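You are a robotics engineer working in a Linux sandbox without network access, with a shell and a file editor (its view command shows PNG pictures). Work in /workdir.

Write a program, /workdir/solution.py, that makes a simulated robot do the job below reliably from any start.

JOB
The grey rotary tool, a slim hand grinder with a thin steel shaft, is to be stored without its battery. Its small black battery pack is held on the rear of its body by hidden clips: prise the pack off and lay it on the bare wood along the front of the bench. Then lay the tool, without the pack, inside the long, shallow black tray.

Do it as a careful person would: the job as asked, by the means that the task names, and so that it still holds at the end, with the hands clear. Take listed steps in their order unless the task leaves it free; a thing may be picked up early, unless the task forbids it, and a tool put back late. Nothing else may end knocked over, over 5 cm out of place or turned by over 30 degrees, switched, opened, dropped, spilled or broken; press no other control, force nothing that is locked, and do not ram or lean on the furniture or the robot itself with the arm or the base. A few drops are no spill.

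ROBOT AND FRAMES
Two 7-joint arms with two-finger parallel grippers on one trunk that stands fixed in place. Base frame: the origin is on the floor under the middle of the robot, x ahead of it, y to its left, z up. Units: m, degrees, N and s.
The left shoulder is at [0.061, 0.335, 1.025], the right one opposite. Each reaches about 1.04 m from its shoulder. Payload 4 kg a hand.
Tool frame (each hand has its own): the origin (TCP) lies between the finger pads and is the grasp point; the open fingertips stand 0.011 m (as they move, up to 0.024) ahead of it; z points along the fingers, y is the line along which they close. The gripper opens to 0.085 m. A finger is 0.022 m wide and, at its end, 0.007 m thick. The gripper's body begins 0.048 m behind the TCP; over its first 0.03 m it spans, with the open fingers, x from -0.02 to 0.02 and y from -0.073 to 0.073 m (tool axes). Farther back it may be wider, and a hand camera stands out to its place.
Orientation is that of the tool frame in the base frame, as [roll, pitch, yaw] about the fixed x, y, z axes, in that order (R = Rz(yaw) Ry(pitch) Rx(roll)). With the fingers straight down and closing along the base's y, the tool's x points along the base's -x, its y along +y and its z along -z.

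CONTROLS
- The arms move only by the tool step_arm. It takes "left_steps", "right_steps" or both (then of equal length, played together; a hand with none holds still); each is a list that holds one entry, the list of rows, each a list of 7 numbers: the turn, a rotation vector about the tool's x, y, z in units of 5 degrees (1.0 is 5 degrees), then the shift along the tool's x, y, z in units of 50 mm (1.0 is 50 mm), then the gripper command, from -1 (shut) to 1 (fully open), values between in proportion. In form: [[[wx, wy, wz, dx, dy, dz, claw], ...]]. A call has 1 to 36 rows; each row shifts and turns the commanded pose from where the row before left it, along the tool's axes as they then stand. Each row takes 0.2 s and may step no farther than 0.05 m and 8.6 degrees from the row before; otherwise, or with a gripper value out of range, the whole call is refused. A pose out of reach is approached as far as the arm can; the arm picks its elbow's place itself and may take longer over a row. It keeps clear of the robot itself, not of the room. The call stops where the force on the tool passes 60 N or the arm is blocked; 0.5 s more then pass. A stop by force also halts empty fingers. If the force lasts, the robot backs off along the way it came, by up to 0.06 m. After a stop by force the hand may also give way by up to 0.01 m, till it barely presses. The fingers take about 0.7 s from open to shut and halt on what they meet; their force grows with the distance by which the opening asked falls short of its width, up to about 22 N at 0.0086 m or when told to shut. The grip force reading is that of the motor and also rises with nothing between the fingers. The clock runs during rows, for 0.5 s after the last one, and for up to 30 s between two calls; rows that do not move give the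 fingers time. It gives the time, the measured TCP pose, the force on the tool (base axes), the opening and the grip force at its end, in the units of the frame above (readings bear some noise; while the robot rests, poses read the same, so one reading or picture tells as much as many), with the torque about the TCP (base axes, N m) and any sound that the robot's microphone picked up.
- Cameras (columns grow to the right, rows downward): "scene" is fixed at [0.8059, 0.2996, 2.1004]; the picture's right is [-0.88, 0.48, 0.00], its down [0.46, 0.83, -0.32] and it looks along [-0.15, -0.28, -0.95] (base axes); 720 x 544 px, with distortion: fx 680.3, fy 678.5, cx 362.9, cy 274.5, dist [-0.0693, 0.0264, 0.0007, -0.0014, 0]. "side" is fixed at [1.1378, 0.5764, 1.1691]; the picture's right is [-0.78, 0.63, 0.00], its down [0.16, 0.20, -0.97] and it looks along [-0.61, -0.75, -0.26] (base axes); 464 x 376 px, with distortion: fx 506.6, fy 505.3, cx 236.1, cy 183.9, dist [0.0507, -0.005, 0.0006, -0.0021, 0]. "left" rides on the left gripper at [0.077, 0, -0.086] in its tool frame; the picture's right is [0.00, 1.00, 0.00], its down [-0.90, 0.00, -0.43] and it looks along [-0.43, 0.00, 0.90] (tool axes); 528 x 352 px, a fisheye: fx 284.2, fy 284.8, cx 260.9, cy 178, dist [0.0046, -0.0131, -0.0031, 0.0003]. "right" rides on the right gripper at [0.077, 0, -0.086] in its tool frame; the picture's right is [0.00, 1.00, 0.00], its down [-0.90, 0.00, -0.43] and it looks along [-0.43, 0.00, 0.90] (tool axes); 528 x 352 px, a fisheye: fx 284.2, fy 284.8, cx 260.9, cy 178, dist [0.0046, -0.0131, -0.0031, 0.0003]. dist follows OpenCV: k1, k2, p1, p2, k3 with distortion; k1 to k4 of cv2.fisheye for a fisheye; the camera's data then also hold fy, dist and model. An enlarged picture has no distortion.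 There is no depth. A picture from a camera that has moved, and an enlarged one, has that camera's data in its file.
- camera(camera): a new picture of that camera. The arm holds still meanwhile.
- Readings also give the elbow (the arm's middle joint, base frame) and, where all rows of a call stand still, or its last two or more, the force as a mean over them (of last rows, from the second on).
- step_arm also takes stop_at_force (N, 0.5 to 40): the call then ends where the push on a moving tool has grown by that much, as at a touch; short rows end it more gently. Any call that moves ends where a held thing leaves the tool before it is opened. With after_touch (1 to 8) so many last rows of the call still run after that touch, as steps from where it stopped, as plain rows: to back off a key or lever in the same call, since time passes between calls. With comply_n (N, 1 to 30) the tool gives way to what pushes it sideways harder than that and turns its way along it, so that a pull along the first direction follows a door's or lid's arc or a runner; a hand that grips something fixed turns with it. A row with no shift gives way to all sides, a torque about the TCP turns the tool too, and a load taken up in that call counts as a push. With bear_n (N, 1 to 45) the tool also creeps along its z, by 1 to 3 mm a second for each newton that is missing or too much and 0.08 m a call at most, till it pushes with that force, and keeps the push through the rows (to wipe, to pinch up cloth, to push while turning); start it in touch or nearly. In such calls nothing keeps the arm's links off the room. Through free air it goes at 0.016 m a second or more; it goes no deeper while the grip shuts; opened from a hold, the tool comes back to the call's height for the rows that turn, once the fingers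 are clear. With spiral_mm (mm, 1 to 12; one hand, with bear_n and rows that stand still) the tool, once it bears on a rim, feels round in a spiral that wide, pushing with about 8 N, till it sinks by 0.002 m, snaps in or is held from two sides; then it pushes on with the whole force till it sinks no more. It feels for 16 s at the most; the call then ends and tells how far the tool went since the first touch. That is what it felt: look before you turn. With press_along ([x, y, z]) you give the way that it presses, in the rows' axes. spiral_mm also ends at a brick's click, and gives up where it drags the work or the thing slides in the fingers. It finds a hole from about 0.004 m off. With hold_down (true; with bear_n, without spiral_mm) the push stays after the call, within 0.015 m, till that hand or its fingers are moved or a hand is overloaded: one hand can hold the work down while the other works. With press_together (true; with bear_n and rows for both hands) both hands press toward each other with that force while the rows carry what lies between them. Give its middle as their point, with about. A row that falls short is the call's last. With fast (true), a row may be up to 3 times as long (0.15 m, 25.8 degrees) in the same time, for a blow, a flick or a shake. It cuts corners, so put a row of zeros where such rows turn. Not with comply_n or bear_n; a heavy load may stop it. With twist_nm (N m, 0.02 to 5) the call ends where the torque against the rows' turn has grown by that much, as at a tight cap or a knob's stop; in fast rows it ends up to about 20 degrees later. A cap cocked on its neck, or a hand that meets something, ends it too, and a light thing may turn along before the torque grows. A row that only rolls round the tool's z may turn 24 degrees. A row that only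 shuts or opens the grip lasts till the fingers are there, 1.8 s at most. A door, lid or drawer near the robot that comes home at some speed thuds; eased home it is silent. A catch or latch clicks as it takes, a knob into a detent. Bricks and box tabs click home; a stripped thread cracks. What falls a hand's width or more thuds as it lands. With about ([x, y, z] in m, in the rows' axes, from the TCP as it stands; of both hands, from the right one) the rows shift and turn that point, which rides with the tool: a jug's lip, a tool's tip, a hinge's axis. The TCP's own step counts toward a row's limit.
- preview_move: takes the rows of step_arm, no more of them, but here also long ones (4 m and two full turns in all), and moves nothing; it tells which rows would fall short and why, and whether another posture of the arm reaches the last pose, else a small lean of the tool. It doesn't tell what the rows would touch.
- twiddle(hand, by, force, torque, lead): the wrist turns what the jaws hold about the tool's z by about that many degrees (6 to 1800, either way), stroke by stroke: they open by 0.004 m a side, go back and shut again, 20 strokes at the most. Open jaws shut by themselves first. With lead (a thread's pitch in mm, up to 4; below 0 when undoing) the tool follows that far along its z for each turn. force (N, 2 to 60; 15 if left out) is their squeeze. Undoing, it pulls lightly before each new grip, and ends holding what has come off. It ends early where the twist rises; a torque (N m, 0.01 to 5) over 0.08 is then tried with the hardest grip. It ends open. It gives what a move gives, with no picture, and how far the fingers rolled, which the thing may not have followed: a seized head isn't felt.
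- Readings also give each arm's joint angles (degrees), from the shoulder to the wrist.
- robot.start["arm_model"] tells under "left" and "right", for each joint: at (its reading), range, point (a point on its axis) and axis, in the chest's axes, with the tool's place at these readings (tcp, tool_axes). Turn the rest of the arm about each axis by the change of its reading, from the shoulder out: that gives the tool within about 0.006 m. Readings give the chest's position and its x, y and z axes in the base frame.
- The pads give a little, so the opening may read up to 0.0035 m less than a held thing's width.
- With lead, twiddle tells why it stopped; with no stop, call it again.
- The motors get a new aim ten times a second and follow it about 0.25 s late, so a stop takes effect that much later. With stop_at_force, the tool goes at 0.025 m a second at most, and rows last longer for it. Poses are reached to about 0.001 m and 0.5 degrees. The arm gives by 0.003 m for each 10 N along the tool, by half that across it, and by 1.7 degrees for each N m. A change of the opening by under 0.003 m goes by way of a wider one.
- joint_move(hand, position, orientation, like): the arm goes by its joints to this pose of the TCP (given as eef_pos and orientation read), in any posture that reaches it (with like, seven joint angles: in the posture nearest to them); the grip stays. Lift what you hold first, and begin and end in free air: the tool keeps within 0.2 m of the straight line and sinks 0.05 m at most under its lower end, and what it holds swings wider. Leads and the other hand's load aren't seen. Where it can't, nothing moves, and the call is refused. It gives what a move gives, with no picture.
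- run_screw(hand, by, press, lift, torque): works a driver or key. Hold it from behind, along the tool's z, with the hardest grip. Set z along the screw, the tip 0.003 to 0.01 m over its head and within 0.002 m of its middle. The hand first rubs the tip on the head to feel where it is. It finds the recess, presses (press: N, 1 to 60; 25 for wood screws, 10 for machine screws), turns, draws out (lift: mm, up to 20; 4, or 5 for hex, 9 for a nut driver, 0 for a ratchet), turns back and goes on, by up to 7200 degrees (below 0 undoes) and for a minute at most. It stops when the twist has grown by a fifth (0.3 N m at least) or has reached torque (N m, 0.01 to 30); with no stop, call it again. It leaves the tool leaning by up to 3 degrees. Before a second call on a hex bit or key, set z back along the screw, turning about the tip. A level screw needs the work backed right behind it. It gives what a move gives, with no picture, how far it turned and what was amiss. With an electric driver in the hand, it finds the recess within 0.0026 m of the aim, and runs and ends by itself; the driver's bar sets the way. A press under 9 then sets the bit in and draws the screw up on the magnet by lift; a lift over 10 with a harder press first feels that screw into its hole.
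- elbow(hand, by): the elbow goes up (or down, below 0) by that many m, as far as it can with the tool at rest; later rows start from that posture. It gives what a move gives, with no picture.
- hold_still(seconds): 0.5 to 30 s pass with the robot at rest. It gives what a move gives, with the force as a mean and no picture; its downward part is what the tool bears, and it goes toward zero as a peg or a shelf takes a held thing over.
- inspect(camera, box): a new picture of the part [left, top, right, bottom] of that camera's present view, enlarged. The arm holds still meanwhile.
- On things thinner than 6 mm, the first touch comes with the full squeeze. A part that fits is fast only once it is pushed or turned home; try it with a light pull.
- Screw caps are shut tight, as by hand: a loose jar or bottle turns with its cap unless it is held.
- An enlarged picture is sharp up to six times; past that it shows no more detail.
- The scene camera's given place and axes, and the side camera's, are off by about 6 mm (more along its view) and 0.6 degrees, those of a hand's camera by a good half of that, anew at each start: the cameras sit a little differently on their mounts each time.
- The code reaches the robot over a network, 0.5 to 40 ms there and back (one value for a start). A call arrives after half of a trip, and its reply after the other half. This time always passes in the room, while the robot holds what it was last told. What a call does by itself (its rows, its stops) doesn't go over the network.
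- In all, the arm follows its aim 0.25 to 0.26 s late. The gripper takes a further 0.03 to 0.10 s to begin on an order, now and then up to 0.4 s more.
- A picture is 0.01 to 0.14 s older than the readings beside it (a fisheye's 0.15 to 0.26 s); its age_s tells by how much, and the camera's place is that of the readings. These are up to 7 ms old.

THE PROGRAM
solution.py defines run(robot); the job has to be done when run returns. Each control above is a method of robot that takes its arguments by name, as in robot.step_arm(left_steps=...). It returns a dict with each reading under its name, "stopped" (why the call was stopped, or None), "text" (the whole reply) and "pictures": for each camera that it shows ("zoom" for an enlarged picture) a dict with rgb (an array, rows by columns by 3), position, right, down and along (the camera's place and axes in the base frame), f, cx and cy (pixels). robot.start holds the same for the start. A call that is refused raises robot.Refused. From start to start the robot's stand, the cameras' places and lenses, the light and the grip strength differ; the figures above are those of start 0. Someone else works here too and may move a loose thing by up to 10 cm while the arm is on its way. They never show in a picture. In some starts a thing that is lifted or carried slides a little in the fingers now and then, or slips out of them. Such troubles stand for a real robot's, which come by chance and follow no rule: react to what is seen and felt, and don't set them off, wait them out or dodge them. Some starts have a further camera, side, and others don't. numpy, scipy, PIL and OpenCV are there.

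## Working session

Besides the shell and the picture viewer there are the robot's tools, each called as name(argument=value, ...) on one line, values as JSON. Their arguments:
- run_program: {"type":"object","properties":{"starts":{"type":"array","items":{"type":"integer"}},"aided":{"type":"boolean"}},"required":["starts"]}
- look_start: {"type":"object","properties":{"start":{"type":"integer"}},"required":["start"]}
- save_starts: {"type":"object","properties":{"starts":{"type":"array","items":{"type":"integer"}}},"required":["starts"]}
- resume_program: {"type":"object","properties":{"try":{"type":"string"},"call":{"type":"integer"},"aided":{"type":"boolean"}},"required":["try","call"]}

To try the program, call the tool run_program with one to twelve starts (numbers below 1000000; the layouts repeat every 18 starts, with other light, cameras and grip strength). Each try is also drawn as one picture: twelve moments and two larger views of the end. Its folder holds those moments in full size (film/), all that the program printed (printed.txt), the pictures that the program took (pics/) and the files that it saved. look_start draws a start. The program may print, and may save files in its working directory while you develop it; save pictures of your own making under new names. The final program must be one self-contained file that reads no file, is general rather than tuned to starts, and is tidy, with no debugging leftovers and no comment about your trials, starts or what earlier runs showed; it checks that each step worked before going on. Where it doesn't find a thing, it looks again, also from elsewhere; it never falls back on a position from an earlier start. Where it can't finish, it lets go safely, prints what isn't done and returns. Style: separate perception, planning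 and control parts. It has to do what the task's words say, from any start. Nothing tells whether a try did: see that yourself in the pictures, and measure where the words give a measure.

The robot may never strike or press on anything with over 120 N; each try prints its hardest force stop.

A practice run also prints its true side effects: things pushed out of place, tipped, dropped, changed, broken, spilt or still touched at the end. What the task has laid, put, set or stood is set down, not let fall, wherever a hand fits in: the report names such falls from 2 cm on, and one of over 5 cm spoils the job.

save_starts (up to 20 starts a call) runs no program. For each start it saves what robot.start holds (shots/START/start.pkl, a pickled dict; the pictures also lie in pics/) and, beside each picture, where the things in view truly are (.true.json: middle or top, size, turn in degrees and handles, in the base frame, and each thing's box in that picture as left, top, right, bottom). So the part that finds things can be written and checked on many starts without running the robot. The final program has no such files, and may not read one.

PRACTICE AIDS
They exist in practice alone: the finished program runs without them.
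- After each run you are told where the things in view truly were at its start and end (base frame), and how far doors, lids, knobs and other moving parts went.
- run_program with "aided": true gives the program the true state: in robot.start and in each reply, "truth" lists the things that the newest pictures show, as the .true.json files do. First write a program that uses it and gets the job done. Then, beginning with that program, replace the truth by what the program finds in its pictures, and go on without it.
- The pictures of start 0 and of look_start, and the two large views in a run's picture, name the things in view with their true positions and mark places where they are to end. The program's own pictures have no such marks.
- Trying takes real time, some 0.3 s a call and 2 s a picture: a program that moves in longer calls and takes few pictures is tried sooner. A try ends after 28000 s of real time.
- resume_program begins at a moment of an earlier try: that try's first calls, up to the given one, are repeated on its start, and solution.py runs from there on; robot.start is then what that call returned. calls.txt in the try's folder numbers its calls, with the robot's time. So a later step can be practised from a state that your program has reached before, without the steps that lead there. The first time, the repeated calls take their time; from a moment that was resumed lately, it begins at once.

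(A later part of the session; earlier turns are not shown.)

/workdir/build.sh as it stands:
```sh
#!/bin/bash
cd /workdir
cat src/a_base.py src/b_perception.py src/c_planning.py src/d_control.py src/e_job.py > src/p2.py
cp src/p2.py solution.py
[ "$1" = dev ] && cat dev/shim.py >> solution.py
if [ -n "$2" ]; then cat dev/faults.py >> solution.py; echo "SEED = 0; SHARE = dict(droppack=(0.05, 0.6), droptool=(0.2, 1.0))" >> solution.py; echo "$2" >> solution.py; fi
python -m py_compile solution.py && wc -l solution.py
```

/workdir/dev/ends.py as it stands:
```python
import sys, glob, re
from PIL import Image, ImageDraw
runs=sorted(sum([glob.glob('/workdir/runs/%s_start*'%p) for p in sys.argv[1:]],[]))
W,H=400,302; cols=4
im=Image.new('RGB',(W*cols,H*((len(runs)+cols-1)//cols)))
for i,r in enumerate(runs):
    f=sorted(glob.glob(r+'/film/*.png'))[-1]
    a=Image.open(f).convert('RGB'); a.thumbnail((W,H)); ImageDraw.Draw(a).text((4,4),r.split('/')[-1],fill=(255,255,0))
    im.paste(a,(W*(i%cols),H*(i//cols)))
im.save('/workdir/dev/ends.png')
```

```bash
cd /workdir; python dev/ends.py 024; for s in 45 46 47 54 55 57; do echo == $s; grep "  pic" runs/024_start$s/log.txt | tail -2 | cut -c1-170; grep "shut_on" runs/024_start$s/log.txt | sed 's/.* w /w /' | cut -c1-9 | tr '\n' ' '; echo; done
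```

```text
== 45
  pic 37 right look_at/view/view tool [0.802, 0.197, 0.881] 90/0 pack [0.771, -0.378, 0.876] 57/90 tray [0.8, 0.15, 0.869] -90/0
  pic 38 right look_at/view/view tool [0.802, 0.197, 0.881] 90/0 pack [0.771, -0.378, 0.876] 57/90 tray [0.8, 0.15, 0.869] -90/0
w 0.0345  w 0.0202  w 0.034 j w 0.0378  w 0.02 j  w 0.0339  w 0.0339  
== 46
  pic 29 left look_at/view/view tool [0.726, -0.207, 0.877] 156/0 pack [0.73, -0.378, 0.867] -90/180 tray [0.75, 0.15, 0.869] -90/0
  pic 30 scene check_from_afar/overhead/view tool [0.726, -0.207, 0.877] 156/0 pack [0.73, -0.378, 0.867] -90/180 tray [0.75, 0.15, 0.869] -90/0
w 0.0338  w 0.0199  w 0.0339  w 0.0361  w 0.02 j  w 0.0339  w 0.0357  
== 47
  pic 30 left look_at/view/view tool [0.752, 0.197, 0.881] 90/0 pack [0.726, -0.36, 0.867] -158/0 tray [0.75, 0.15, 0.869] -90/0
  pic 31 scene check_from_afar/overhead/view tool [0.752, 0.197, 0.881] 90/0 pack [0.726, -0.36, 0.867] -158/0 tray [0.75, 0.15, 0.869] -90/0
w 0.0338  w 0.0198  w 0.0341  w 0.0376  w 0.0341  w 0.0373  w 0.034 j w 0.0343  
== 54
  pic 28 right look_at/view/view tool [0.802, 0.053, 0.881] -91/0 pack [0.779, -0.384, 0.867] -101/180 tray [0.8, 0.1, 0.869] -90/0
  pic 29 scene check_from_afar/overhead/view tool [0.802, 0.053, 0.881] -91/0 pack [0.779, -0.384, 0.867] -101/180 tray [0.8, 0.1, 0.869] -90/0
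w 0.034 j w 0.0202  w 0.0341  w 0.0378  w 0.0318  w 0.034 j w 0.034 j 
== 55
  pic 39 left look_at/view/view tool [0.802, 0.195, 0.881] 90/90 pack [0.779, -0.38, 0.876] 88/90 tray [0.8, 0.15, 0.869] -90/0
  pic 40 scene check_from_afar/overhead/view tool [0.802, 0.195, 0.881] 90/90 pack [0.779, -0.38, 0.876] 88/90 tray [0.8, 0.15, 0.869] -90/0
w 0.034 j w 0.0201  w 0.0339  w 0.0357  w 0.014 j w 0.0339  w 0.0357  w 0.0364  w 0.0355  
== 57
  pic 45 right look_at/view/view tool [0.802, 0.053, 0.881] -89/0 pack [0.78, -0.366, 0.867] 81/0 tray [0.8, 0.1, 0.869] -90/0
  pic 46 scene check_from_afar/overhead/view tool [0.802, 0.053, 0.881] -89/0 pack [0.78, -0.366, 0.867] 81/0 tray [0.8, 0.1, 0.869] -90/0
w 0.0339  w 0.0201  w 0.0344  w 0.0376  w 0.0342  w 0.0363  w 0.0338  w 0.0341  w 0.0338  w 0.0341  w 0.034 j 
```

View /workdir/dev/ends.png

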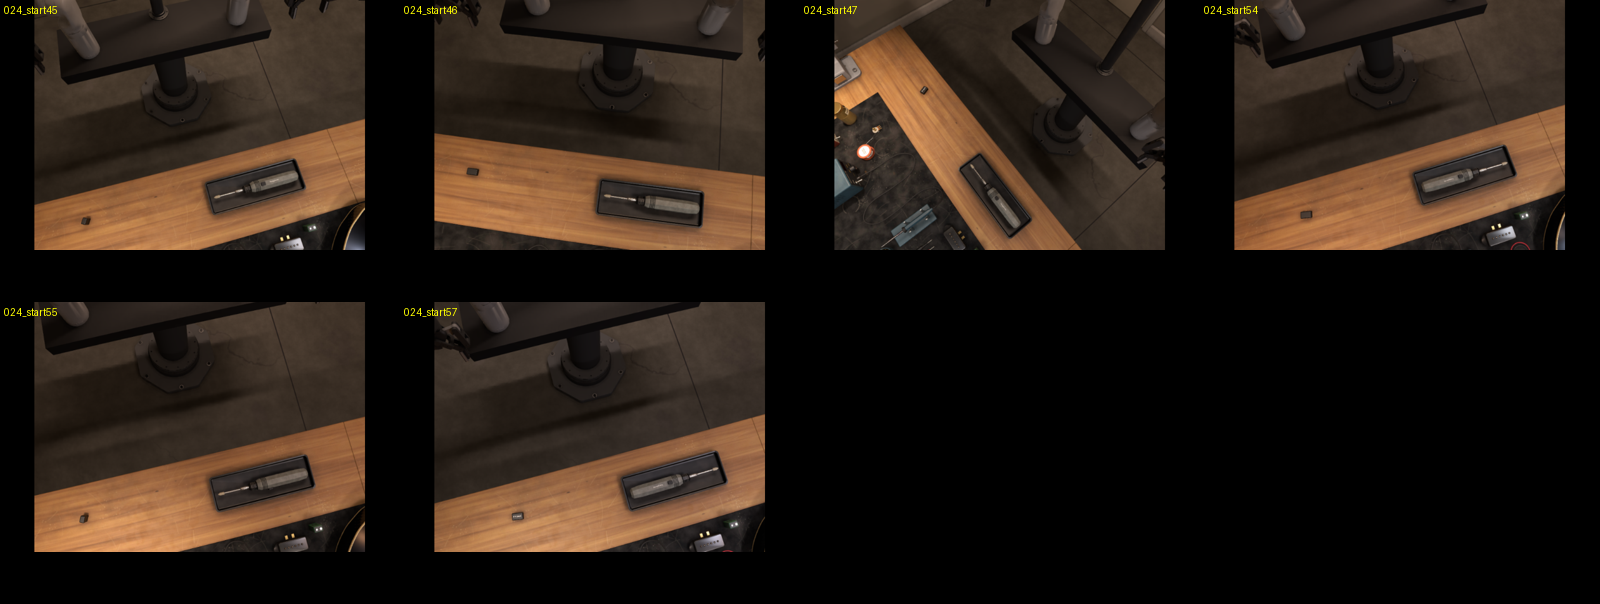

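```bash
cd /workdir; ./build.sh; cp solution.py dev/clean_v2.py; awk 'length>120' solution.py | wc -l
```

```text
1586 solution.py
0
```

run_program(starts=[216,217,218,219,220,221,222,223,224,225,226,227])

```text
start 216: the program ran to its end; ended at 173 s after 88 calls; force stops 0; side effects: none; picture: runs/025_start216/film.png
truly, at the start (base frame, m): rotary tool middle [0.736, -0.2, 0.877], turned 180.0 degrees; bench front strip top [0.805, 0.4, 0.86], turned -90.0 degrees; black tool tray top [0.8, 0.1, 0.863], turned -90.0 degrees; rotary tool battery pack middle [0.692, -0.2, 0.901], turned 180.0 degrees; rotary tool switch middle [0.763, -0.2, 0.897], slid to 0.0 (shut 0.0, open 0.012)
truly, at the end (base frame, m): rotary tool middle [0.8, 0.053, 0.881], turned -90.0 degrees; bench front strip top [0.805, 0.4, 0.86], turned -90.0 degrees; black tool tray top [0.8, 0.1, 0.863], turned -90.0 degrees
truly, parts that move: rotary tool switch slides from 0 (shut) to 12 (open) mm: 0 at the start, 0 to 0 on the way, -0 at the end; rotary tool spindle turns from 0 (shut) to 360 (open) degrees: 0 at the start, 0 to 0 on the way, 0 at the end; top tool chest drawer slides from 0 (shut) to 375 (open) mm: 0 at the start, 0 to 0 on the way, 0 at the end; spare pot's shaft turns from 0 (shut) to 300 (open) degrees: 0 at the start, 0 to 0 on the way, 0 at the end; soldering station switch turns from -20 (shut) to 20 (open) degrees: -20 at the start, -20 to -20 on the way, -20 at the end; heat dial turns from 0 (shut) to 180 (open) degrees: 0 at the start, 0 to 0 on the way, 0 at the end; second tool chest drawer slides from 0 (shut) to 375 (open) mm: 0 at the start, 0 to 0 on the way, 0 at the end; third tool chest drawer slides from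 0 (shut) to 375 (open) mm: 0 at the start, 0 to 0 on the way, 0 at the end
Setback: the tool has moved.
Done: the pack lies on the wood and the tool in the tray.

start 217: the program ran to its end; ended at 127 s after 78 calls; force stops 0; side effects: none; picture: runs/025_start217/film.png
truly, at the start (base frame, m): rotary tool middle [0.736, -0.15, 0.877], turned 180.0 degrees; bench front strip top [0.805, 0.45, 0.86], turned -90.0 degrees; black tool tray top [0.8, 0.15, 0.863], turned -90.0 degrees; rotary tool battery pack middle [0.692, -0.15, 0.901], turned 180.0 degrees; rotary tool switch middle [0.763, -0.15, 0.897], slid to 0.0 (shut 0.0, open 0.012); black tool tray middle [0.8, 0.15, 0.869], turned -90.0 degrees
truly, at the end (base frame, m): rotary tool middle [0.801, 0.194, 0.881], turned 90.0 degrees; bench front strip top [0.805, 0.45, 0.86], turned -90.0 degrees; black tool tray top [0.8, 0.15, 0.863], turned -90.0 degrees
truly, parts that move: rotary tool switch slides from 0 (shut) to 12 (open) mm: 0 at the start, 0 to 0 on the way, 0 at the end; rotary tool spindle turns from 0 (shut) to 360 (open) degrees: 0 at the start, 0 to 0 on the way, -0 at the end; soldering station switch turns from -20 (shut) to 20 (open) degrees: -20 at the start, -20 to -20 on the way, -20 at the end; top tool chest drawer slides from 0 (shut) to 375 (open) mm: 0 at the start, 0 to 0 on the way, 0 at the end; heat dial turns from 0 (shut) to 180 (open) degrees: 0 at the start, 0 to 0 on the way, 0 at the end; spare pot's shaft turns from 0 (shut) to 300 (open) degrees: 0 at the start, 0 to 0 on the way, 0 at the end; second tool chest drawer slides from 0 (shut) to 375 (open) mm: 0 at the start, 0 to 0 on the way, 0 at the end; glue pot switch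 turns from -20 (shut) to 20 (open) degrees: -20 at the start, -20 to -20 on the way, -20 at the end
Setback: the tool has moved.
Done: the pack lies on the wood and the tool in the tray.

start 218: the program ran to its end; ended at 188 s after 110 calls; force stops 0; side effects: none; picture: runs/025_start218/film.png
truly, at the start (base frame, m): rotary tool middle [0.686, -0.15, 0.877], turned 180.0 degrees; bench front strip top [0.755, 0.45, 0.86], turned -90.0 degrees; black tool tray top [0.75, 0.15, 0.863], turned -90.0 degrees; rotary tool battery pack middle [0.642, -0.15, 0.901], turned 180.0 degrees; rotary tool switch middle [0.713, -0.15, 0.897], slid to 0.0 (shut 0.0, open 0.012); black tool tray middle [0.75, 0.15, 0.869], turned -90.0 degrees
truly, at the end (base frame, m): rotary tool middle [0.749, 0.105, 0.881], turned -90.0 degrees; bench front strip top [0.755, 0.45, 0.86], turned -90.0 degrees; black tool tray top [0.75, 0.15, 0.863], turned -90.0 degrees; rotary tool battery pack middle [0.729, -0.42, 0.867], turned -168.0 degrees
truly, parts that move: rotary tool switch slides from 0 (shut) to 12 (open) mm: 0 at the start, 0 to 0 on the way, 0 at the end; rotary tool spindle turns from 0 (shut) to 360 (open) degrees: 0 at the start, 0 to 0 on the way, -0 at the end; top tool chest drawer slides from 0 (shut) to 375 (open) mm: 0 at the start, 0 to 0 on the way, 0 at the end; spare pot's shaft turns from 0 (shut) to 300 (open) degrees: 0 at the start, 0 to 0 on the way, 0 at the end; soldering station switch turns from -20 (shut) to 20 (open) degrees: -20 at the start, -20 to -20 on the way, -20 at the end; heat dial turns from 0 (shut) to 180 (open) degrees: 0 at the start, 0 to 0 on the way, 0 at the end; second tool chest drawer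 slides from 0 (shut) to 375 (open) mm: 0 at the start, 0 to 0 on the way, 0 at the end; third tool chest drawer slides from 0 (shut) to 375 (open) mm: 0 at the start, 0 to 0 on the way, 0 at the end
Setback: what the right hand held has slipped.
Setback: the fingers met something on the way down.
Done: the pack lies on the wood and the tool in the tray.

start 219: the program ran to its end; ended at 180 s after 112 calls; force stops 0; side effects: none; picture: runs/025_start219/film.png
truly, at the start (base frame, m): rotary tool middle [0.736, -0.2, 0.877], turned 180.0 degrees; bench front strip top [0.805, 0.4, 0.86], turned -90.0 degrees; black tool tray top [0.8, 0.1, 0.863], turned -90.0 degrees; rotary tool battery pack middle [0.692, -0.2, 0.901], turned 180.0 degrees; rotary tool switch middle [0.763, -0.2, 0.897], slid to 0.0 (shut 0.0, open 0.012); black tool tray middle [0.8, 0.1, 0.869], turned -90.0 degrees
truly, at the end (base frame, m): rotary tool middle [0.802, 0.146, 0.881], turned 90.0 degrees; bench front strip top [0.805, 0.4, 0.86], turned -90.0 degrees; black tool tray top [0.8, 0.1, 0.863], turned -90.0 degrees
truly, parts that move: rotary tool switch slides from 0 (shut) to 12 (open) mm: 0 at the start, 0 to 0 on the way, 0 at the end; rotary tool spindle turns from 0 (shut) to 360 (open) degrees: 0 at the start, 0 to 0 on the way, 0 at the end; top tool chest drawer slides from 0 (shut) to 375 (open) mm: 0 at the start, 0 to 0 on the way, 0 at the end; spare pot's shaft turns from 0 (shut) to 300 (open) degrees: 0 at the start, 0 to 0 on the way, 0 at the end; soldering station switch turns from -20 (shut) to 20 (open) degrees: -20 at the start, -20 to -20 on the way, -20 at the end; heat dial turns from 0 (shut) to 180 (open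) degrees: 0 at the start, 0 to 0 on the way, 0 at the end; second tool chest drawer slides from 0 (shut) to 375 (open) mm: 0 at the start, 0 to 0 on the way, 0 at the end; third tool chest drawer slides from 0 (shut) to 375 (open) mm: 0 at the start, 0 to 0 on the way, 0 at the end
Setback: the tool has moved.
Setback: what the left hand held has slipped.
Done: the pack lies on the wood and the tool in the tray.

start 220: the program ran to its end; ended at 199 s after 128 calls; force stops 0; side effects: none; picture: runs/025_start220/film.png
truly, at the start (base frame, m): rotary tool middle [0.736, -0.15, 0.877], turned 180.0 degrees; bench front strip top [0.805, 0.45, 0.86], turned -90.0 degrees; black tool tray top [0.8, 0.15, 0.863], turned -90.0 degrees; rotary tool battery pack middle [0.692, -0.15, 0.901], turned 180.0 degrees; black tool tray middle [0.8, 0.15, 0.869], turned -90.0 degrees; rotary tool switch middle [0.763, -0.15, 0.897], slid to 0.0 (shut 0.0, open 0.012)
truly, at the end (base frame, m): rotary tool middle [0.801, 0.196, 0.881], turned 89.0 degrees; bench front strip top [0.805, 0.45, 0.86], turned -90.0 degrees; black tool tray top [0.8, 0.15, 0.863], turned -90.0 degrees
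truly, parts that move: rotary tool switch slides from 0 (shut) to 12 (open) mm: 0 at the start, 0 to 0 on the way, 0 at the end; rotary tool spindle turns from 0 (shut) to 360 (open) degrees: 0 at the start, 0 to 0 on the way, 0 at the end; top tool chest drawer slides from 0 (shut) to 375 (open) mm: 0 at the start, 0 to 0 on the way, 0 at the end; soldering station switch turns from -20 (shut) to 20 (open) degrees: -20 at the start, -20 to -20 on the way, -20 at the end; heat dial turns from 0 (shut) to 180 (open) degrees: 0 at the start, 0 to 0 on the way, 0 at the end; spare pot's shaft turns from 0 (shut) to 300 (open) degrees: 0 at the start, 0 to 0 on the way, 0 at the end; second tool chest drawer slides from 0 (shut) to 375 (open) mm: 0 at the start, 0 to 0 on the way, 0 at the end; glue pot switch turns from -20 (shut) to 20 (open) degrees: -20 at the start, -20 to -20 on the way, -20 at the end
Setback: what the left hand held has slipped.
Setback: what the left hand held has slipped.
Setback: what the left hand held has slipped.
Done: the pack lies on the wood and the tool in the tray.

start 221: the program ran to its end; ended at 117 s after 67 calls; force stops 0; side effects: none; picture: runs/025_start221/film.png
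truly, at the start (base frame, m): rotary tool middle [0.686, -0.15, 0.877], turned 180.0 degrees; bench front strip top [0.755, 0.45, 0.86], turned -90.0 degrees; black tool tray top [0.75, 0.15, 0.863], turned -90.0 degrees; rotary tool battery pack middle [0.642, -0.15, 0.901], turned 180.0 degrees; rotary tool switch middle [0.713, -0.15, 0.897], slid to 0.0 (shut 0.0, open 0.012); black tool tray middle [0.75, 0.15, 0.869], turned -90.0 degrees
truly, at the end (base frame, m): rotary tool middle [0.75, 0.198, 0.881], turned 90.0 degrees; bench front strip top [0.755, 0.45, 0.86], turned -90.0 degrees; black tool tray top [0.75, 0.15, 0.863], turned -90.0 degrees; rotary tool battery pack middle [0.728, -0.37, 0.867], turned 155.0 degrees
truly, parts that move: rotary tool switch slides from 0 (shut) to 12 (open) mm: 0 at the start, 0 to 0 on the way, 0 at the end; rotary tool spindle turns from 0 (shut) to 360 (open) degrees: 0 at the start, 0 to 0 on the way, -0 at the end; spare pot's shaft turns from 0 (shut) to 300 (open) degrees: 0 at the start, 0 to 0 on the way, 0 at the end; top tool chest drawer slides from 0 (shut) to 375 (open) mm: 0 at the start, 0 to 0 on the way, 0 at the end; soldering station switch turns from -20 (shut) to 20 (open) degrees: -20 at the start, -20 to -20 on the way, -20 at the end; heat dial turns from 0 (shut) to 180 (open) degrees: 0 at the start, 0 to 0 on the way, 0 at the end; second tool chest drawer slides from 0 (shut) to 375 (open) mm: 0 at the start, 0 to 0 on the way, 0 at the end; third tool chest drawer slides from 0 (shut) to 375 (open) mm: 0 at the start, 0 to 0 on the way, 0 at the end
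Done: the pack lies on the wood and the tool in the tray.

start 222: the program ran to its end; ended at 136 s after 71 calls; force stops 0; side effects: none; picture: runs/025_start222/film.png
truly, at the start (base frame, m): rotary tool middle [0.736, -0.2, 0.877], turned 180.0 degrees; bench front strip top [0.805, 0.4, 0.86], turned -90.0 degrees; black tool tray top [0.8, 0.1, 0.863], turned -90.0 degrees; rotary tool battery pack middle [0.692, -0.2, 0.901], turned 180.0 degrees; rotary tool switch middle [0.763, -0.2, 0.897], slid to 0.0 (shut 0.0, open 0.012)
truly, at the end (base frame, m): rotary tool middle [0.802, 0.057, 0.881], turned -90.0 degrees; bench front strip top [0.805, 0.4, 0.86], turned -90.0 degrees; black tool tray top [0.8, 0.1, 0.863], turned -90.0 degrees
truly, parts that move: rotary tool switch slides from 0 (shut) to 12 (open) mm: 0 at the start, 0 to 0 on the way, 0 at the end; rotary tool spindle turns from 0 (shut) to 360 (open) degrees: 0 at the start, 0 to 0 on the way, -0 at the end; spare pot's shaft turns from 0 (shut) to 300 (open) degrees: 0 at the start, 0 to 0 on the way, 0 at the end; soldering station switch turns from -20 (shut) to 20 (open) degrees: -20 at the start, -20 to -20 on the way, -20 at the end; top tool chest drawer slides from 0 (shut) to 375 (open) mm: 0 at the start, 0 to 0 on the way, 0 at the end; heat dial turns from 0 (shut) to 180 (open) degrees: 0 at the start, 0 to 0 on the way, 0 at the end; second tool chest drawer slides from 0 (shut) to 375 (open) mm: 0 at the start, 0 to 0 on the way, 0 at the end; third tool chest drawer slides from 0 (shut) to 375 (open) mm: 0 at the start, 0 to 0 on the way, 0 at the end
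Done: the pack lies on the wood and the tool in the tray.

start 223: the program ran to its end; ended at 126 s after 76 calls; force stops 0; side effects: none; picture: runs/025_start223/film.png
truly, at the start (base frame, m): rotary tool middle [0.736, -0.15, 0.877], turned 180.0 degrees; bench front strip top [0.805, 0.45, 0.86], turned -90.0 degrees; black tool tray top [0.8, 0.15, 0.863], turned -90.0 degrees; rotary tool battery pack middle [0.692, -0.15, 0.901], turned 180.0 degrees; black tool tray middle [0.8, 0.15, 0.869], turned -90.0 degrees
truly, at the end (base frame, m): rotary tool middle [0.8, 0.195, 0.881], turned 90.0 degrees; bench front strip top [0.805, 0.45, 0.86], turned -90.0 degrees; black tool tray top [0.8, 0.15, 0.863], turned -90.0 degrees
truly, parts that move: rotary tool switch slides from 0 (shut) to 12 (open) mm: 0 at the start, 0 to 0 on the way, 0 at the end; rotary tool spindle turns from 0 (shut) to 360 (open) degrees: 0 at the start, 0 to 0 on the way, -0 at the end; top tool chest drawer slides from 0 (shut) to 375 (open) mm: 0 at the start, 0 to 0 on the way, 0 at the end; spare pot's shaft turns from 0 (shut) to 300 (open) degrees: 0 at the start, 0 to 0 on the way, 0 at the end; soldering station switch turns from -20 (shut) to 20 (open) degrees: -20 at the start, -20 to -20 on the way, -20 at the end; heat dial turns from 0 (shut) to 180 (open) degrees: 0 at the start, 0 to 0 on the way, 0 at the end; second tool chest drawer slides from 0 (shut) to 375 (open) mm: 0 at the start, 0 to 0 on the way, 0 at the end; third tool chest drawer slides from 0 (shut) to 375 (open) mm: 0 at the start, 0 to 0 on the way, 0 at the end
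Done: the pack lies on the wood and the tool in the tray.

start 224: the program ran to its end; ended at 138 s after 82 calls; force stops 0; side effects: none; picture: runs/025_start224/film.png
truly, at the start (base frame, m): rotary tool middle [0.686, -0.15, 0.877], turned 180.0 degrees; bench front strip top [0.755, 0.45, 0.86], turned -90.0 degrees; black tool tray top [0.75, 0.15, 0.863], turned -90.0 degrees; rotary tool battery pack middle [0.642, -0.15, 0.901], turned 180.0 degrees; rotary tool switch middle [0.713, -0.15, 0.897], slid to 0.0 (shut 0.0, open 0.012); black tool tray middle [0.75, 0.15, 0.869], turned -90.0 degrees
truly, at the end (base frame, m): rotary tool middle [0.751, 0.106, 0.881], turned -90.0 degrees; bench front strip top [0.755, 0.45, 0.86], turned -90.0 degrees; black tool tray top [0.75, 0.15, 0.863], turned -90.0 degrees; rotary tool battery pack middle [0.73, -0.358, 0.867], turned 155.0 degrees
truly, parts that move: rotary tool switch slides from 0 (shut) to 12 (open) mm: 0 at the start, 0 to 0 on the way, 0 at the end; rotary tool spindle turns from 0 (shut) to 360 (open) degrees: 0 at the start, 0 to 0 on the way, -0 at the end; top tool chest drawer slides from 0 (shut) to 375 (open) mm: 0 at the start, 0 to 0 on the way, 0 at the end; spare pot's shaft turns from 0 (shut) to 300 (open) degrees: 0 at the start, 0 to 0 on the way, 0 at the end; soldering station switch turns from -20 (shut) to 20 (open) degrees: -20 at the start, -20 to -20 on the way, -20 at the end; heat dial turns from 0 (shut) to 180 (open) degrees: 0 at the start, 0 to 0 on the way, 0 at the end; second tool chest drawer slides from 0 (shut) to 375 (open) mm: 0 at the start, 0 to 0 on the way, 0 at the end; third tool chest drawer slides from 0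 (shut) to 375 (open) mm: 0 at the start, 0 to 0 on the way, 0 at the end
Setback: the tool has moved.
Done: the pack lies on the wood and the tool in the tray.

start 225: the program ran to its end; ended at 115 s after 68 calls; force stops 0; side effects: none; picture: runs/025_start225/film.png
truly, at the start (base frame, m): rotary tool middle [0.736, -0.15, 0.877], turned 180.0 degrees; bench front strip top [0.805, 0.45, 0.86], turned -90.0 degrees; black tool tray top [0.8, 0.15, 0.863], turned -90.0 degrees; rotary tool battery pack middle [0.692, -0.15, 0.901], turned 180.0 degrees; rotary tool switch middle [0.763, -0.15, 0.897], slid to 0.0 (shut 0.0, open 0.012); black tool tray middle [0.8, 0.15, 0.869], turned -90.0 degrees
truly, at the end (base frame, m): rotary tool middle [0.801, 0.196, 0.881], turned 90.0 degrees; bench front strip top [0.805, 0.45, 0.86], turned -90.0 degrees; black tool tray top [0.8, 0.15, 0.863], turned -90.0 degrees
truly, parts that move: rotary tool switch slides from 0 (shut) to 12 (open) mm: 0 at the start, 0 to 0 on the way, 0 at the end; rotary tool spindle turns from 0 (shut) to 360 (open) degrees: 0 at the start, 0 to 0 on the way, -0 at the end; spare pot's shaft turns from 0 (shut) to 300 (open) degrees: 0 at the start, 0 to 0 on the way, 0 at the end; soldering station switch turns from -20 (shut) to 20 (open) degrees: -20 at the start, -20 to -20 on the way, -20 at the end; top tool chest drawer slides from 0 (shut) to 375 (open) mm: 0 at the start, 0 to 0 on the way, 0 at the end; heat dial turns from 0 (shut) to 180 (open) degrees: 0 at the start, 0 to 0 on the way, 0 at the end; second tool chest drawer slides from 0 (shut) to 375 (open) mm: 0 at the start, 0 to 0 on the way, 0 at the end; third tool chest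 drawer slides from 0 (shut) to 375 (open) mm: 0 at the start, 0 to 0 on the way, 0 at the end
Done: the pack lies on the wood and the tool in the tray.

start 226: the program ran to its end; ended at 232 s after 146 calls; force stops 0; side effects: none; picture: runs/025_start226/film.png
truly, at the start (base frame, m): rotary tool middle [0.686, -0.15, 0.877], turned 180.0 degrees; bench front strip top [0.755, 0.45, 0.86], turned -90.0 degrees; black tool tray top [0.75, 0.15, 0.863], turned -90.0 degrees; rotary tool battery pack middle [0.642, -0.15, 0.901], turned 180.0 degrees; black tool tray middle [0.75, 0.15, 0.869], turned -90.0 degrees; rotary tool switch middle [0.713, -0.15, 0.897], slid to 0.0 (shut 0.0, open 0.012)
truly, at the end (base frame, m): rotary tool middle [0.751, 0.193, 0.881], turned 90.0 degrees; bench front strip top [0.755, 0.45, 0.86], turned -90.0 degrees; black tool tray top [0.75, 0.15, 0.863], turned -90.0 degrees; rotary tool battery pack middle [0.724, -0.369, 0.867], turned 154.0 degrees
truly, parts that move: rotary tool switch slides from 0 (shut) to 12 (open) mm: 0 at the start, 0 to 0 on the way, 0 at the end; rotary tool spindle turns from 0 (shut) to 360 (open) degrees: 0 at the start, 0 to 0 on the way, -0 at the end; spare pot's shaft turns from 0 (shut) to 300 (open) degrees: 0 at the start, 0 to 0 on the way, 0 at the end; top tool chest drawer slides from 0 (shut) to 375 (open) mm: 0 at the start, 0 to 0 on the way, 0 at the end; soldering station switch turns from -20 (shut) to 20 (open) degrees: -20 at the start, -20 to -20 on the way, -20 at the end; heat dial turns from 0 (shut) to 180 (open) degrees: 0 at the start, 0 to 0 on the way, 0 at the end; second tool chest drawer slides from 0 (shut) to 375 (open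) mm: 0 at the start, 0 to 0 on the way, 0 at the end; third tool chest drawer slides from 0 (shut) to 375 (open) mm: 0 at the start, 0 to 0 on the way, 0 at the end
Setback: what the left hand held has slipped.
Setback: what the left hand held has slipped.
Setback: what the left hand held has slipped.
Setback: what the left hand held has slipped.
Setback: what the left hand held has slipped.
Done: the pack lies on the wood and the tool in the tray.

start 227: the program ran to its end; ended at 118 s after 69 calls; force stops 0; side effects: none; picture: runs/025_start227/film.png
truly, at the start (base frame, m): rotary tool middle [0.686, -0.15, 0.877], turned 180.0 degrees; bench front strip top [0.755, 0.45, 0.86], turned -90.0 degrees; black tool tray top [0.75, 0.15, 0.863], turned -90.0 degrees; rotary tool battery pack middle [0.642, -0.15, 0.901], turned 180.0 degrees; black tool tray middle [0.75, 0.15, 0.869], turned -90.0 degrees; rotary tool switch middle [0.713, -0.15, 0.897], slid to 0.0 (shut 0.0, open 0.012)
truly, at the end (base frame, m): rotary tool middle [0.751, 0.196, 0.881], turned 90.0 degrees; bench front strip top [0.755, 0.45, 0.86], turned -90.0 degrees; black tool tray top [0.75, 0.15, 0.863], turned -90.0 degrees; rotary tool battery pack middle [0.727, -0.367, 0.867], turned 154.0 degrees
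truly, parts that move: rotary tool switch slides from 0 (shut) to 12 (open) mm: 0 at the start, 0 to 0 on the way, 0 at the end; rotary tool spindle turns from 0 (shut) to 360 (open) degrees: 0 at the start, 0 to 0 on the way, -0 at the end; top tool chest drawer slides from 0 (shut) to 375 (open) mm: 0 at the start, 0 to 0 on the way, 0 at the end; heat dial turns from 0 (shut) to 180 (open) degrees: 0 at the start, 0 to 0 on the way, 0 at the end; spare pot's shaft turns from 0 (shut) to 300 (open) degrees: 0 at the start, 0 to 0 on the way, 0 at the end; soldering station switch turns from -20 (shut) to 20 (open) degrees: -20 at the start, -20 to -20 on the way, -20 at the end; second tool chest drawer slides from 0 (shut) to 375 (open) mm: 0 at the start, 0 to 0 on the way, 0 at the end; third tool chest drawer slides from 0 (shut) to 375 (open) mm: 0 at the start, 0 to 0 on the way, 0 at the end
Done: the pack lies on the wood and the tool in the tray.
```

```bash
cd /workdir && cmp solution.py dev/clean_v2.py && echo same && python dev/ends.py 025 && ls runs | tail -20
```

```text
same
023_start43
023_start44
024_start45
024_start46
024_start47
024_start54
024_start55
024_start57
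025_start216
025_start217
025_start218
025_start219
025_start220
025_start221
025_start222
025_start223
025_start224
025_start225
025_start226
025_start227
```

View /workdir/dev/ends.png

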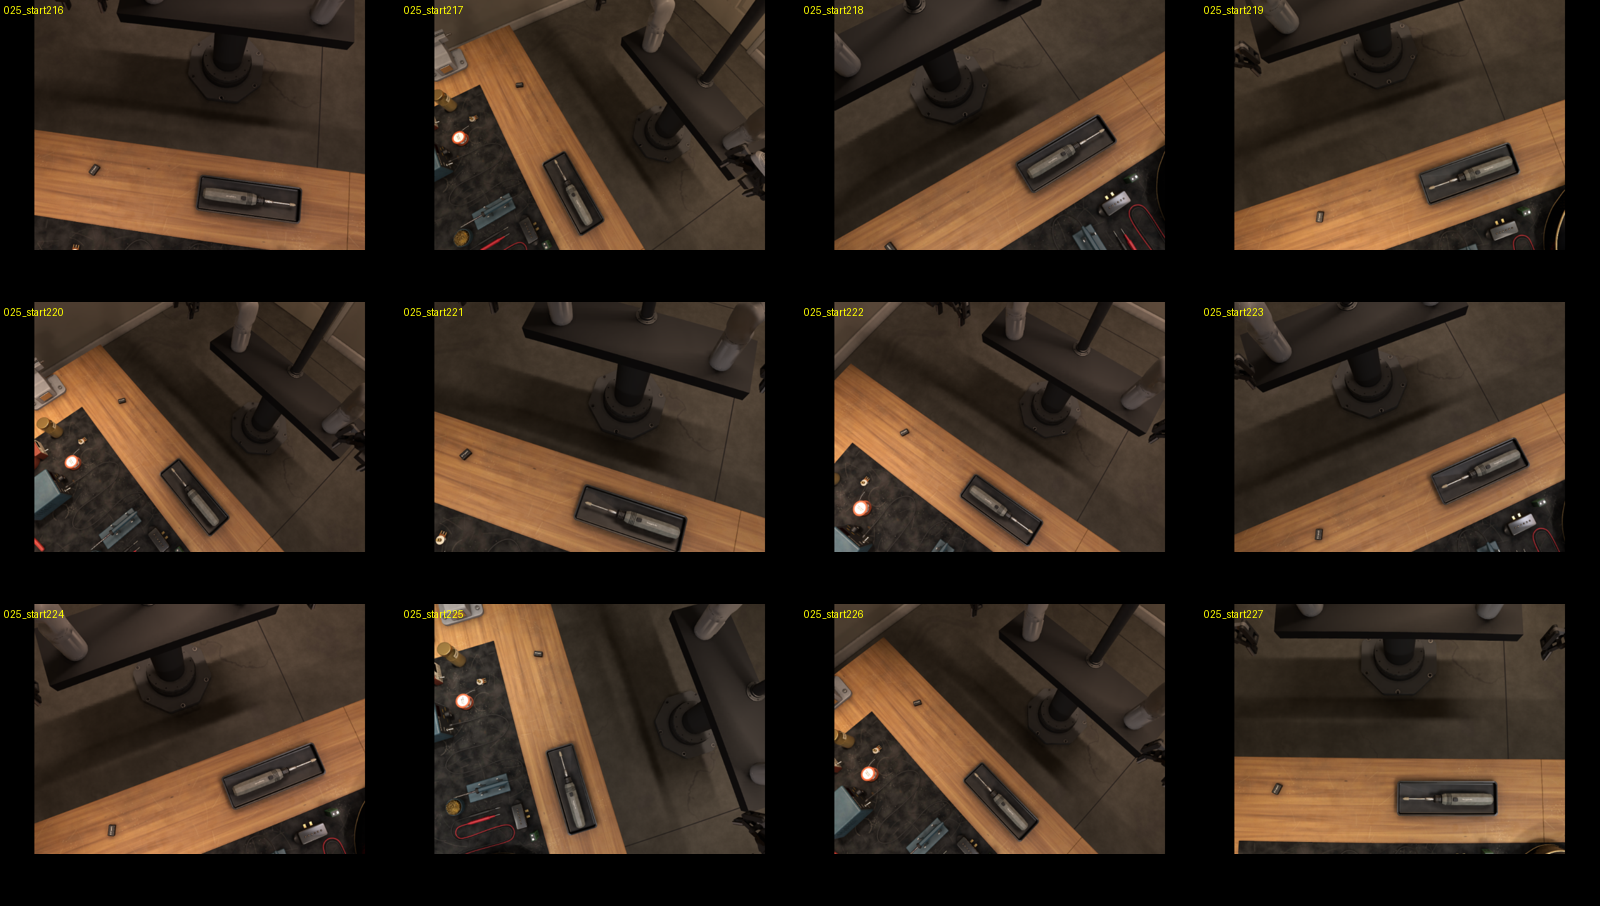

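```bash
cd /workdir && cat dev/ends.py; for s in 216 218 220 226; do echo == $s; cat runs/025_start$s/printed.txt; done; ls runs/025_start216
```

```text
import sys, glob, re
from PIL import Image, ImageDraw
runs=sorted(sum([glob.glob('/workdir/runs/%s_start*'%p) for p in sys.argv[1:]],[]))
W,H=400,302; cols=4
im=Image.new('RGB',(W*cols,H*((len(runs)+cols-1)//cols)))
for i,r in enumerate(runs):
    f=sorted(glob.glob(r+'/film/*.png'))[-1]
    a=Image.open(f).convert('RGB'); a.thumbnail((W,H)); ImageDraw.Draw(a).text((4,4),r.split('/')[-1],fill=(255,255,0))
    im.paste(a,(W*(i%cols),H*(i//cols)))
im.save('/workdir/dev/ends.png')
== 216
Setback: the tool has moved.
Done: the pack lies on the wood and the tool in the tray.
== 218
Setback: what the right hand held has slipped.
Setback: the fingers met something on the way down.
Done: the pack lies on the wood and the tool in the tray.
== 220
Setback: what the left hand held has slipped.
Setback: what the left hand held has slipped.
Setback: what the left hand held has slipped.
Done: the pack lies on the wood and the tool in the tray.
== 226
Setback: what the left hand held has slipped.
Setback: what the left hand held has slipped.
Setback: what the left hand held has slipped.
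Setback: what the left hand held has slipped.
Setback: what the left hand held has slipped.
Done: the pack lies on the wood and the tool in the tray.
calls.txt
film
film.png
pics
printed.txt
solution.py
```

```bash
cd /workdir && cut -c1-200 runs/025_start218/calls.txt | head -150
```

```text
1 0.1 s camera
2 6.9 s preview_move
3 12.2 s step_arm
4 12.3 s preview_move
5 17.6 s step_arm
6 17.7 s camera
7 17.8 s camera
8 19.7 s preview_move
9 20.7 s step_arm
10 20.7 s camera
11 22.8 s preview_move
12 22.9 s preview_move
13 23.0 s preview_move
14 23.1 s preview_move
15 23.2 s preview_move
16 28.8 s step_arm
17 28.8 s camera
18 34.1 s step_arm
19 34.1 s camera
20 37.0 s step_arm
21 39.6 s step_arm
22 39.6 s preview_move
23 41.2 s step_arm
24 41.2 s camera
25 43.2 s preview_move
26 44.5 s step_arm
27 44.5 s camera
28 45.6 s step_arm
29 47.9 s step_arm
30 49.4 s step_arm
31 50.4 s step_arm
32 51.5 s step_arm
33 52.6 s step_arm
34 53.8 s step_arm
35 56.1 s step_arm
36 57.6 s step_arm
37 58.6 s step_arm
38 59.9 s step_arm
39 61.5 s step_arm
40 63.1 s step_arm
41 64.1 s step_arm
42 71.4 s joint_move
43 71.5 s preview_move
44 72.4 s step_arm
45 72.4 s preview_move
46 74.5 s step_arm
47 74.5 s camera
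48 76.3 s preview_move
49 78.0 s step_arm
50 78.0 s camera
51 82.2 s preview_move
52 84.3 s step_arm
53 84.3 s camera
54 87.5 s step_arm
55 90.1 s step_arm
56 91.6 s step_arm
57 91.7 s preview_move
58 93.4 s step_arm
59 93.4 s camera
60 95.1 s preview_move
61 96.3 s step_arm
62 96.4 s camera
63 98.3 s preview_move
64 99.6 s step_arm
65 99.7 s camera
66 103.8 s preview_move
67 105.6 s step_arm
68 105.7 s camera
69 108.0 s step_arm
70 110.9 s step_arm
71 112.4 s step_arm
72 114.8 s step_arm
73 116.0 s step_arm
74 117.3 s step_arm
75 119.0 s step_arm
76 119.0 s camera
77 120.9 s preview_move
78 123.6 s step_arm
79 123.7 s preview_move
80 128.4 s step_arm
81 128.4 s camera
82 128.6 s camera
83 129.9 s preview_move
84 132.9 s step_arm
85 132.9 s camera
86 133.9 s preview_move
87 136.9 s step_arm
88 136.9 s preview_move
89 139.9 s step_arm
90 139.9 s camera
91 142.5 s step_arm
92 145.4 s step_arm
93 147.0 s step_arm
94 147.0 s camera
95 156.2 s step_arm
96 158.7 s step_arm
97 158.7 s camera
98 160.5 s step_arm
99 162.5 s step_arm
100 163.8 s step_arm
101 165.5 s step_arm
102 167.3 s step_arm
103 169.3 s step_arm
104 177.7 s joint_move
105 177.8 s preview_move
106 181.7 s step_arm
107 181.8 s camera
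108 184.1 s preview_move
109 188.1 s step_arm
110 188.1 s camera
```

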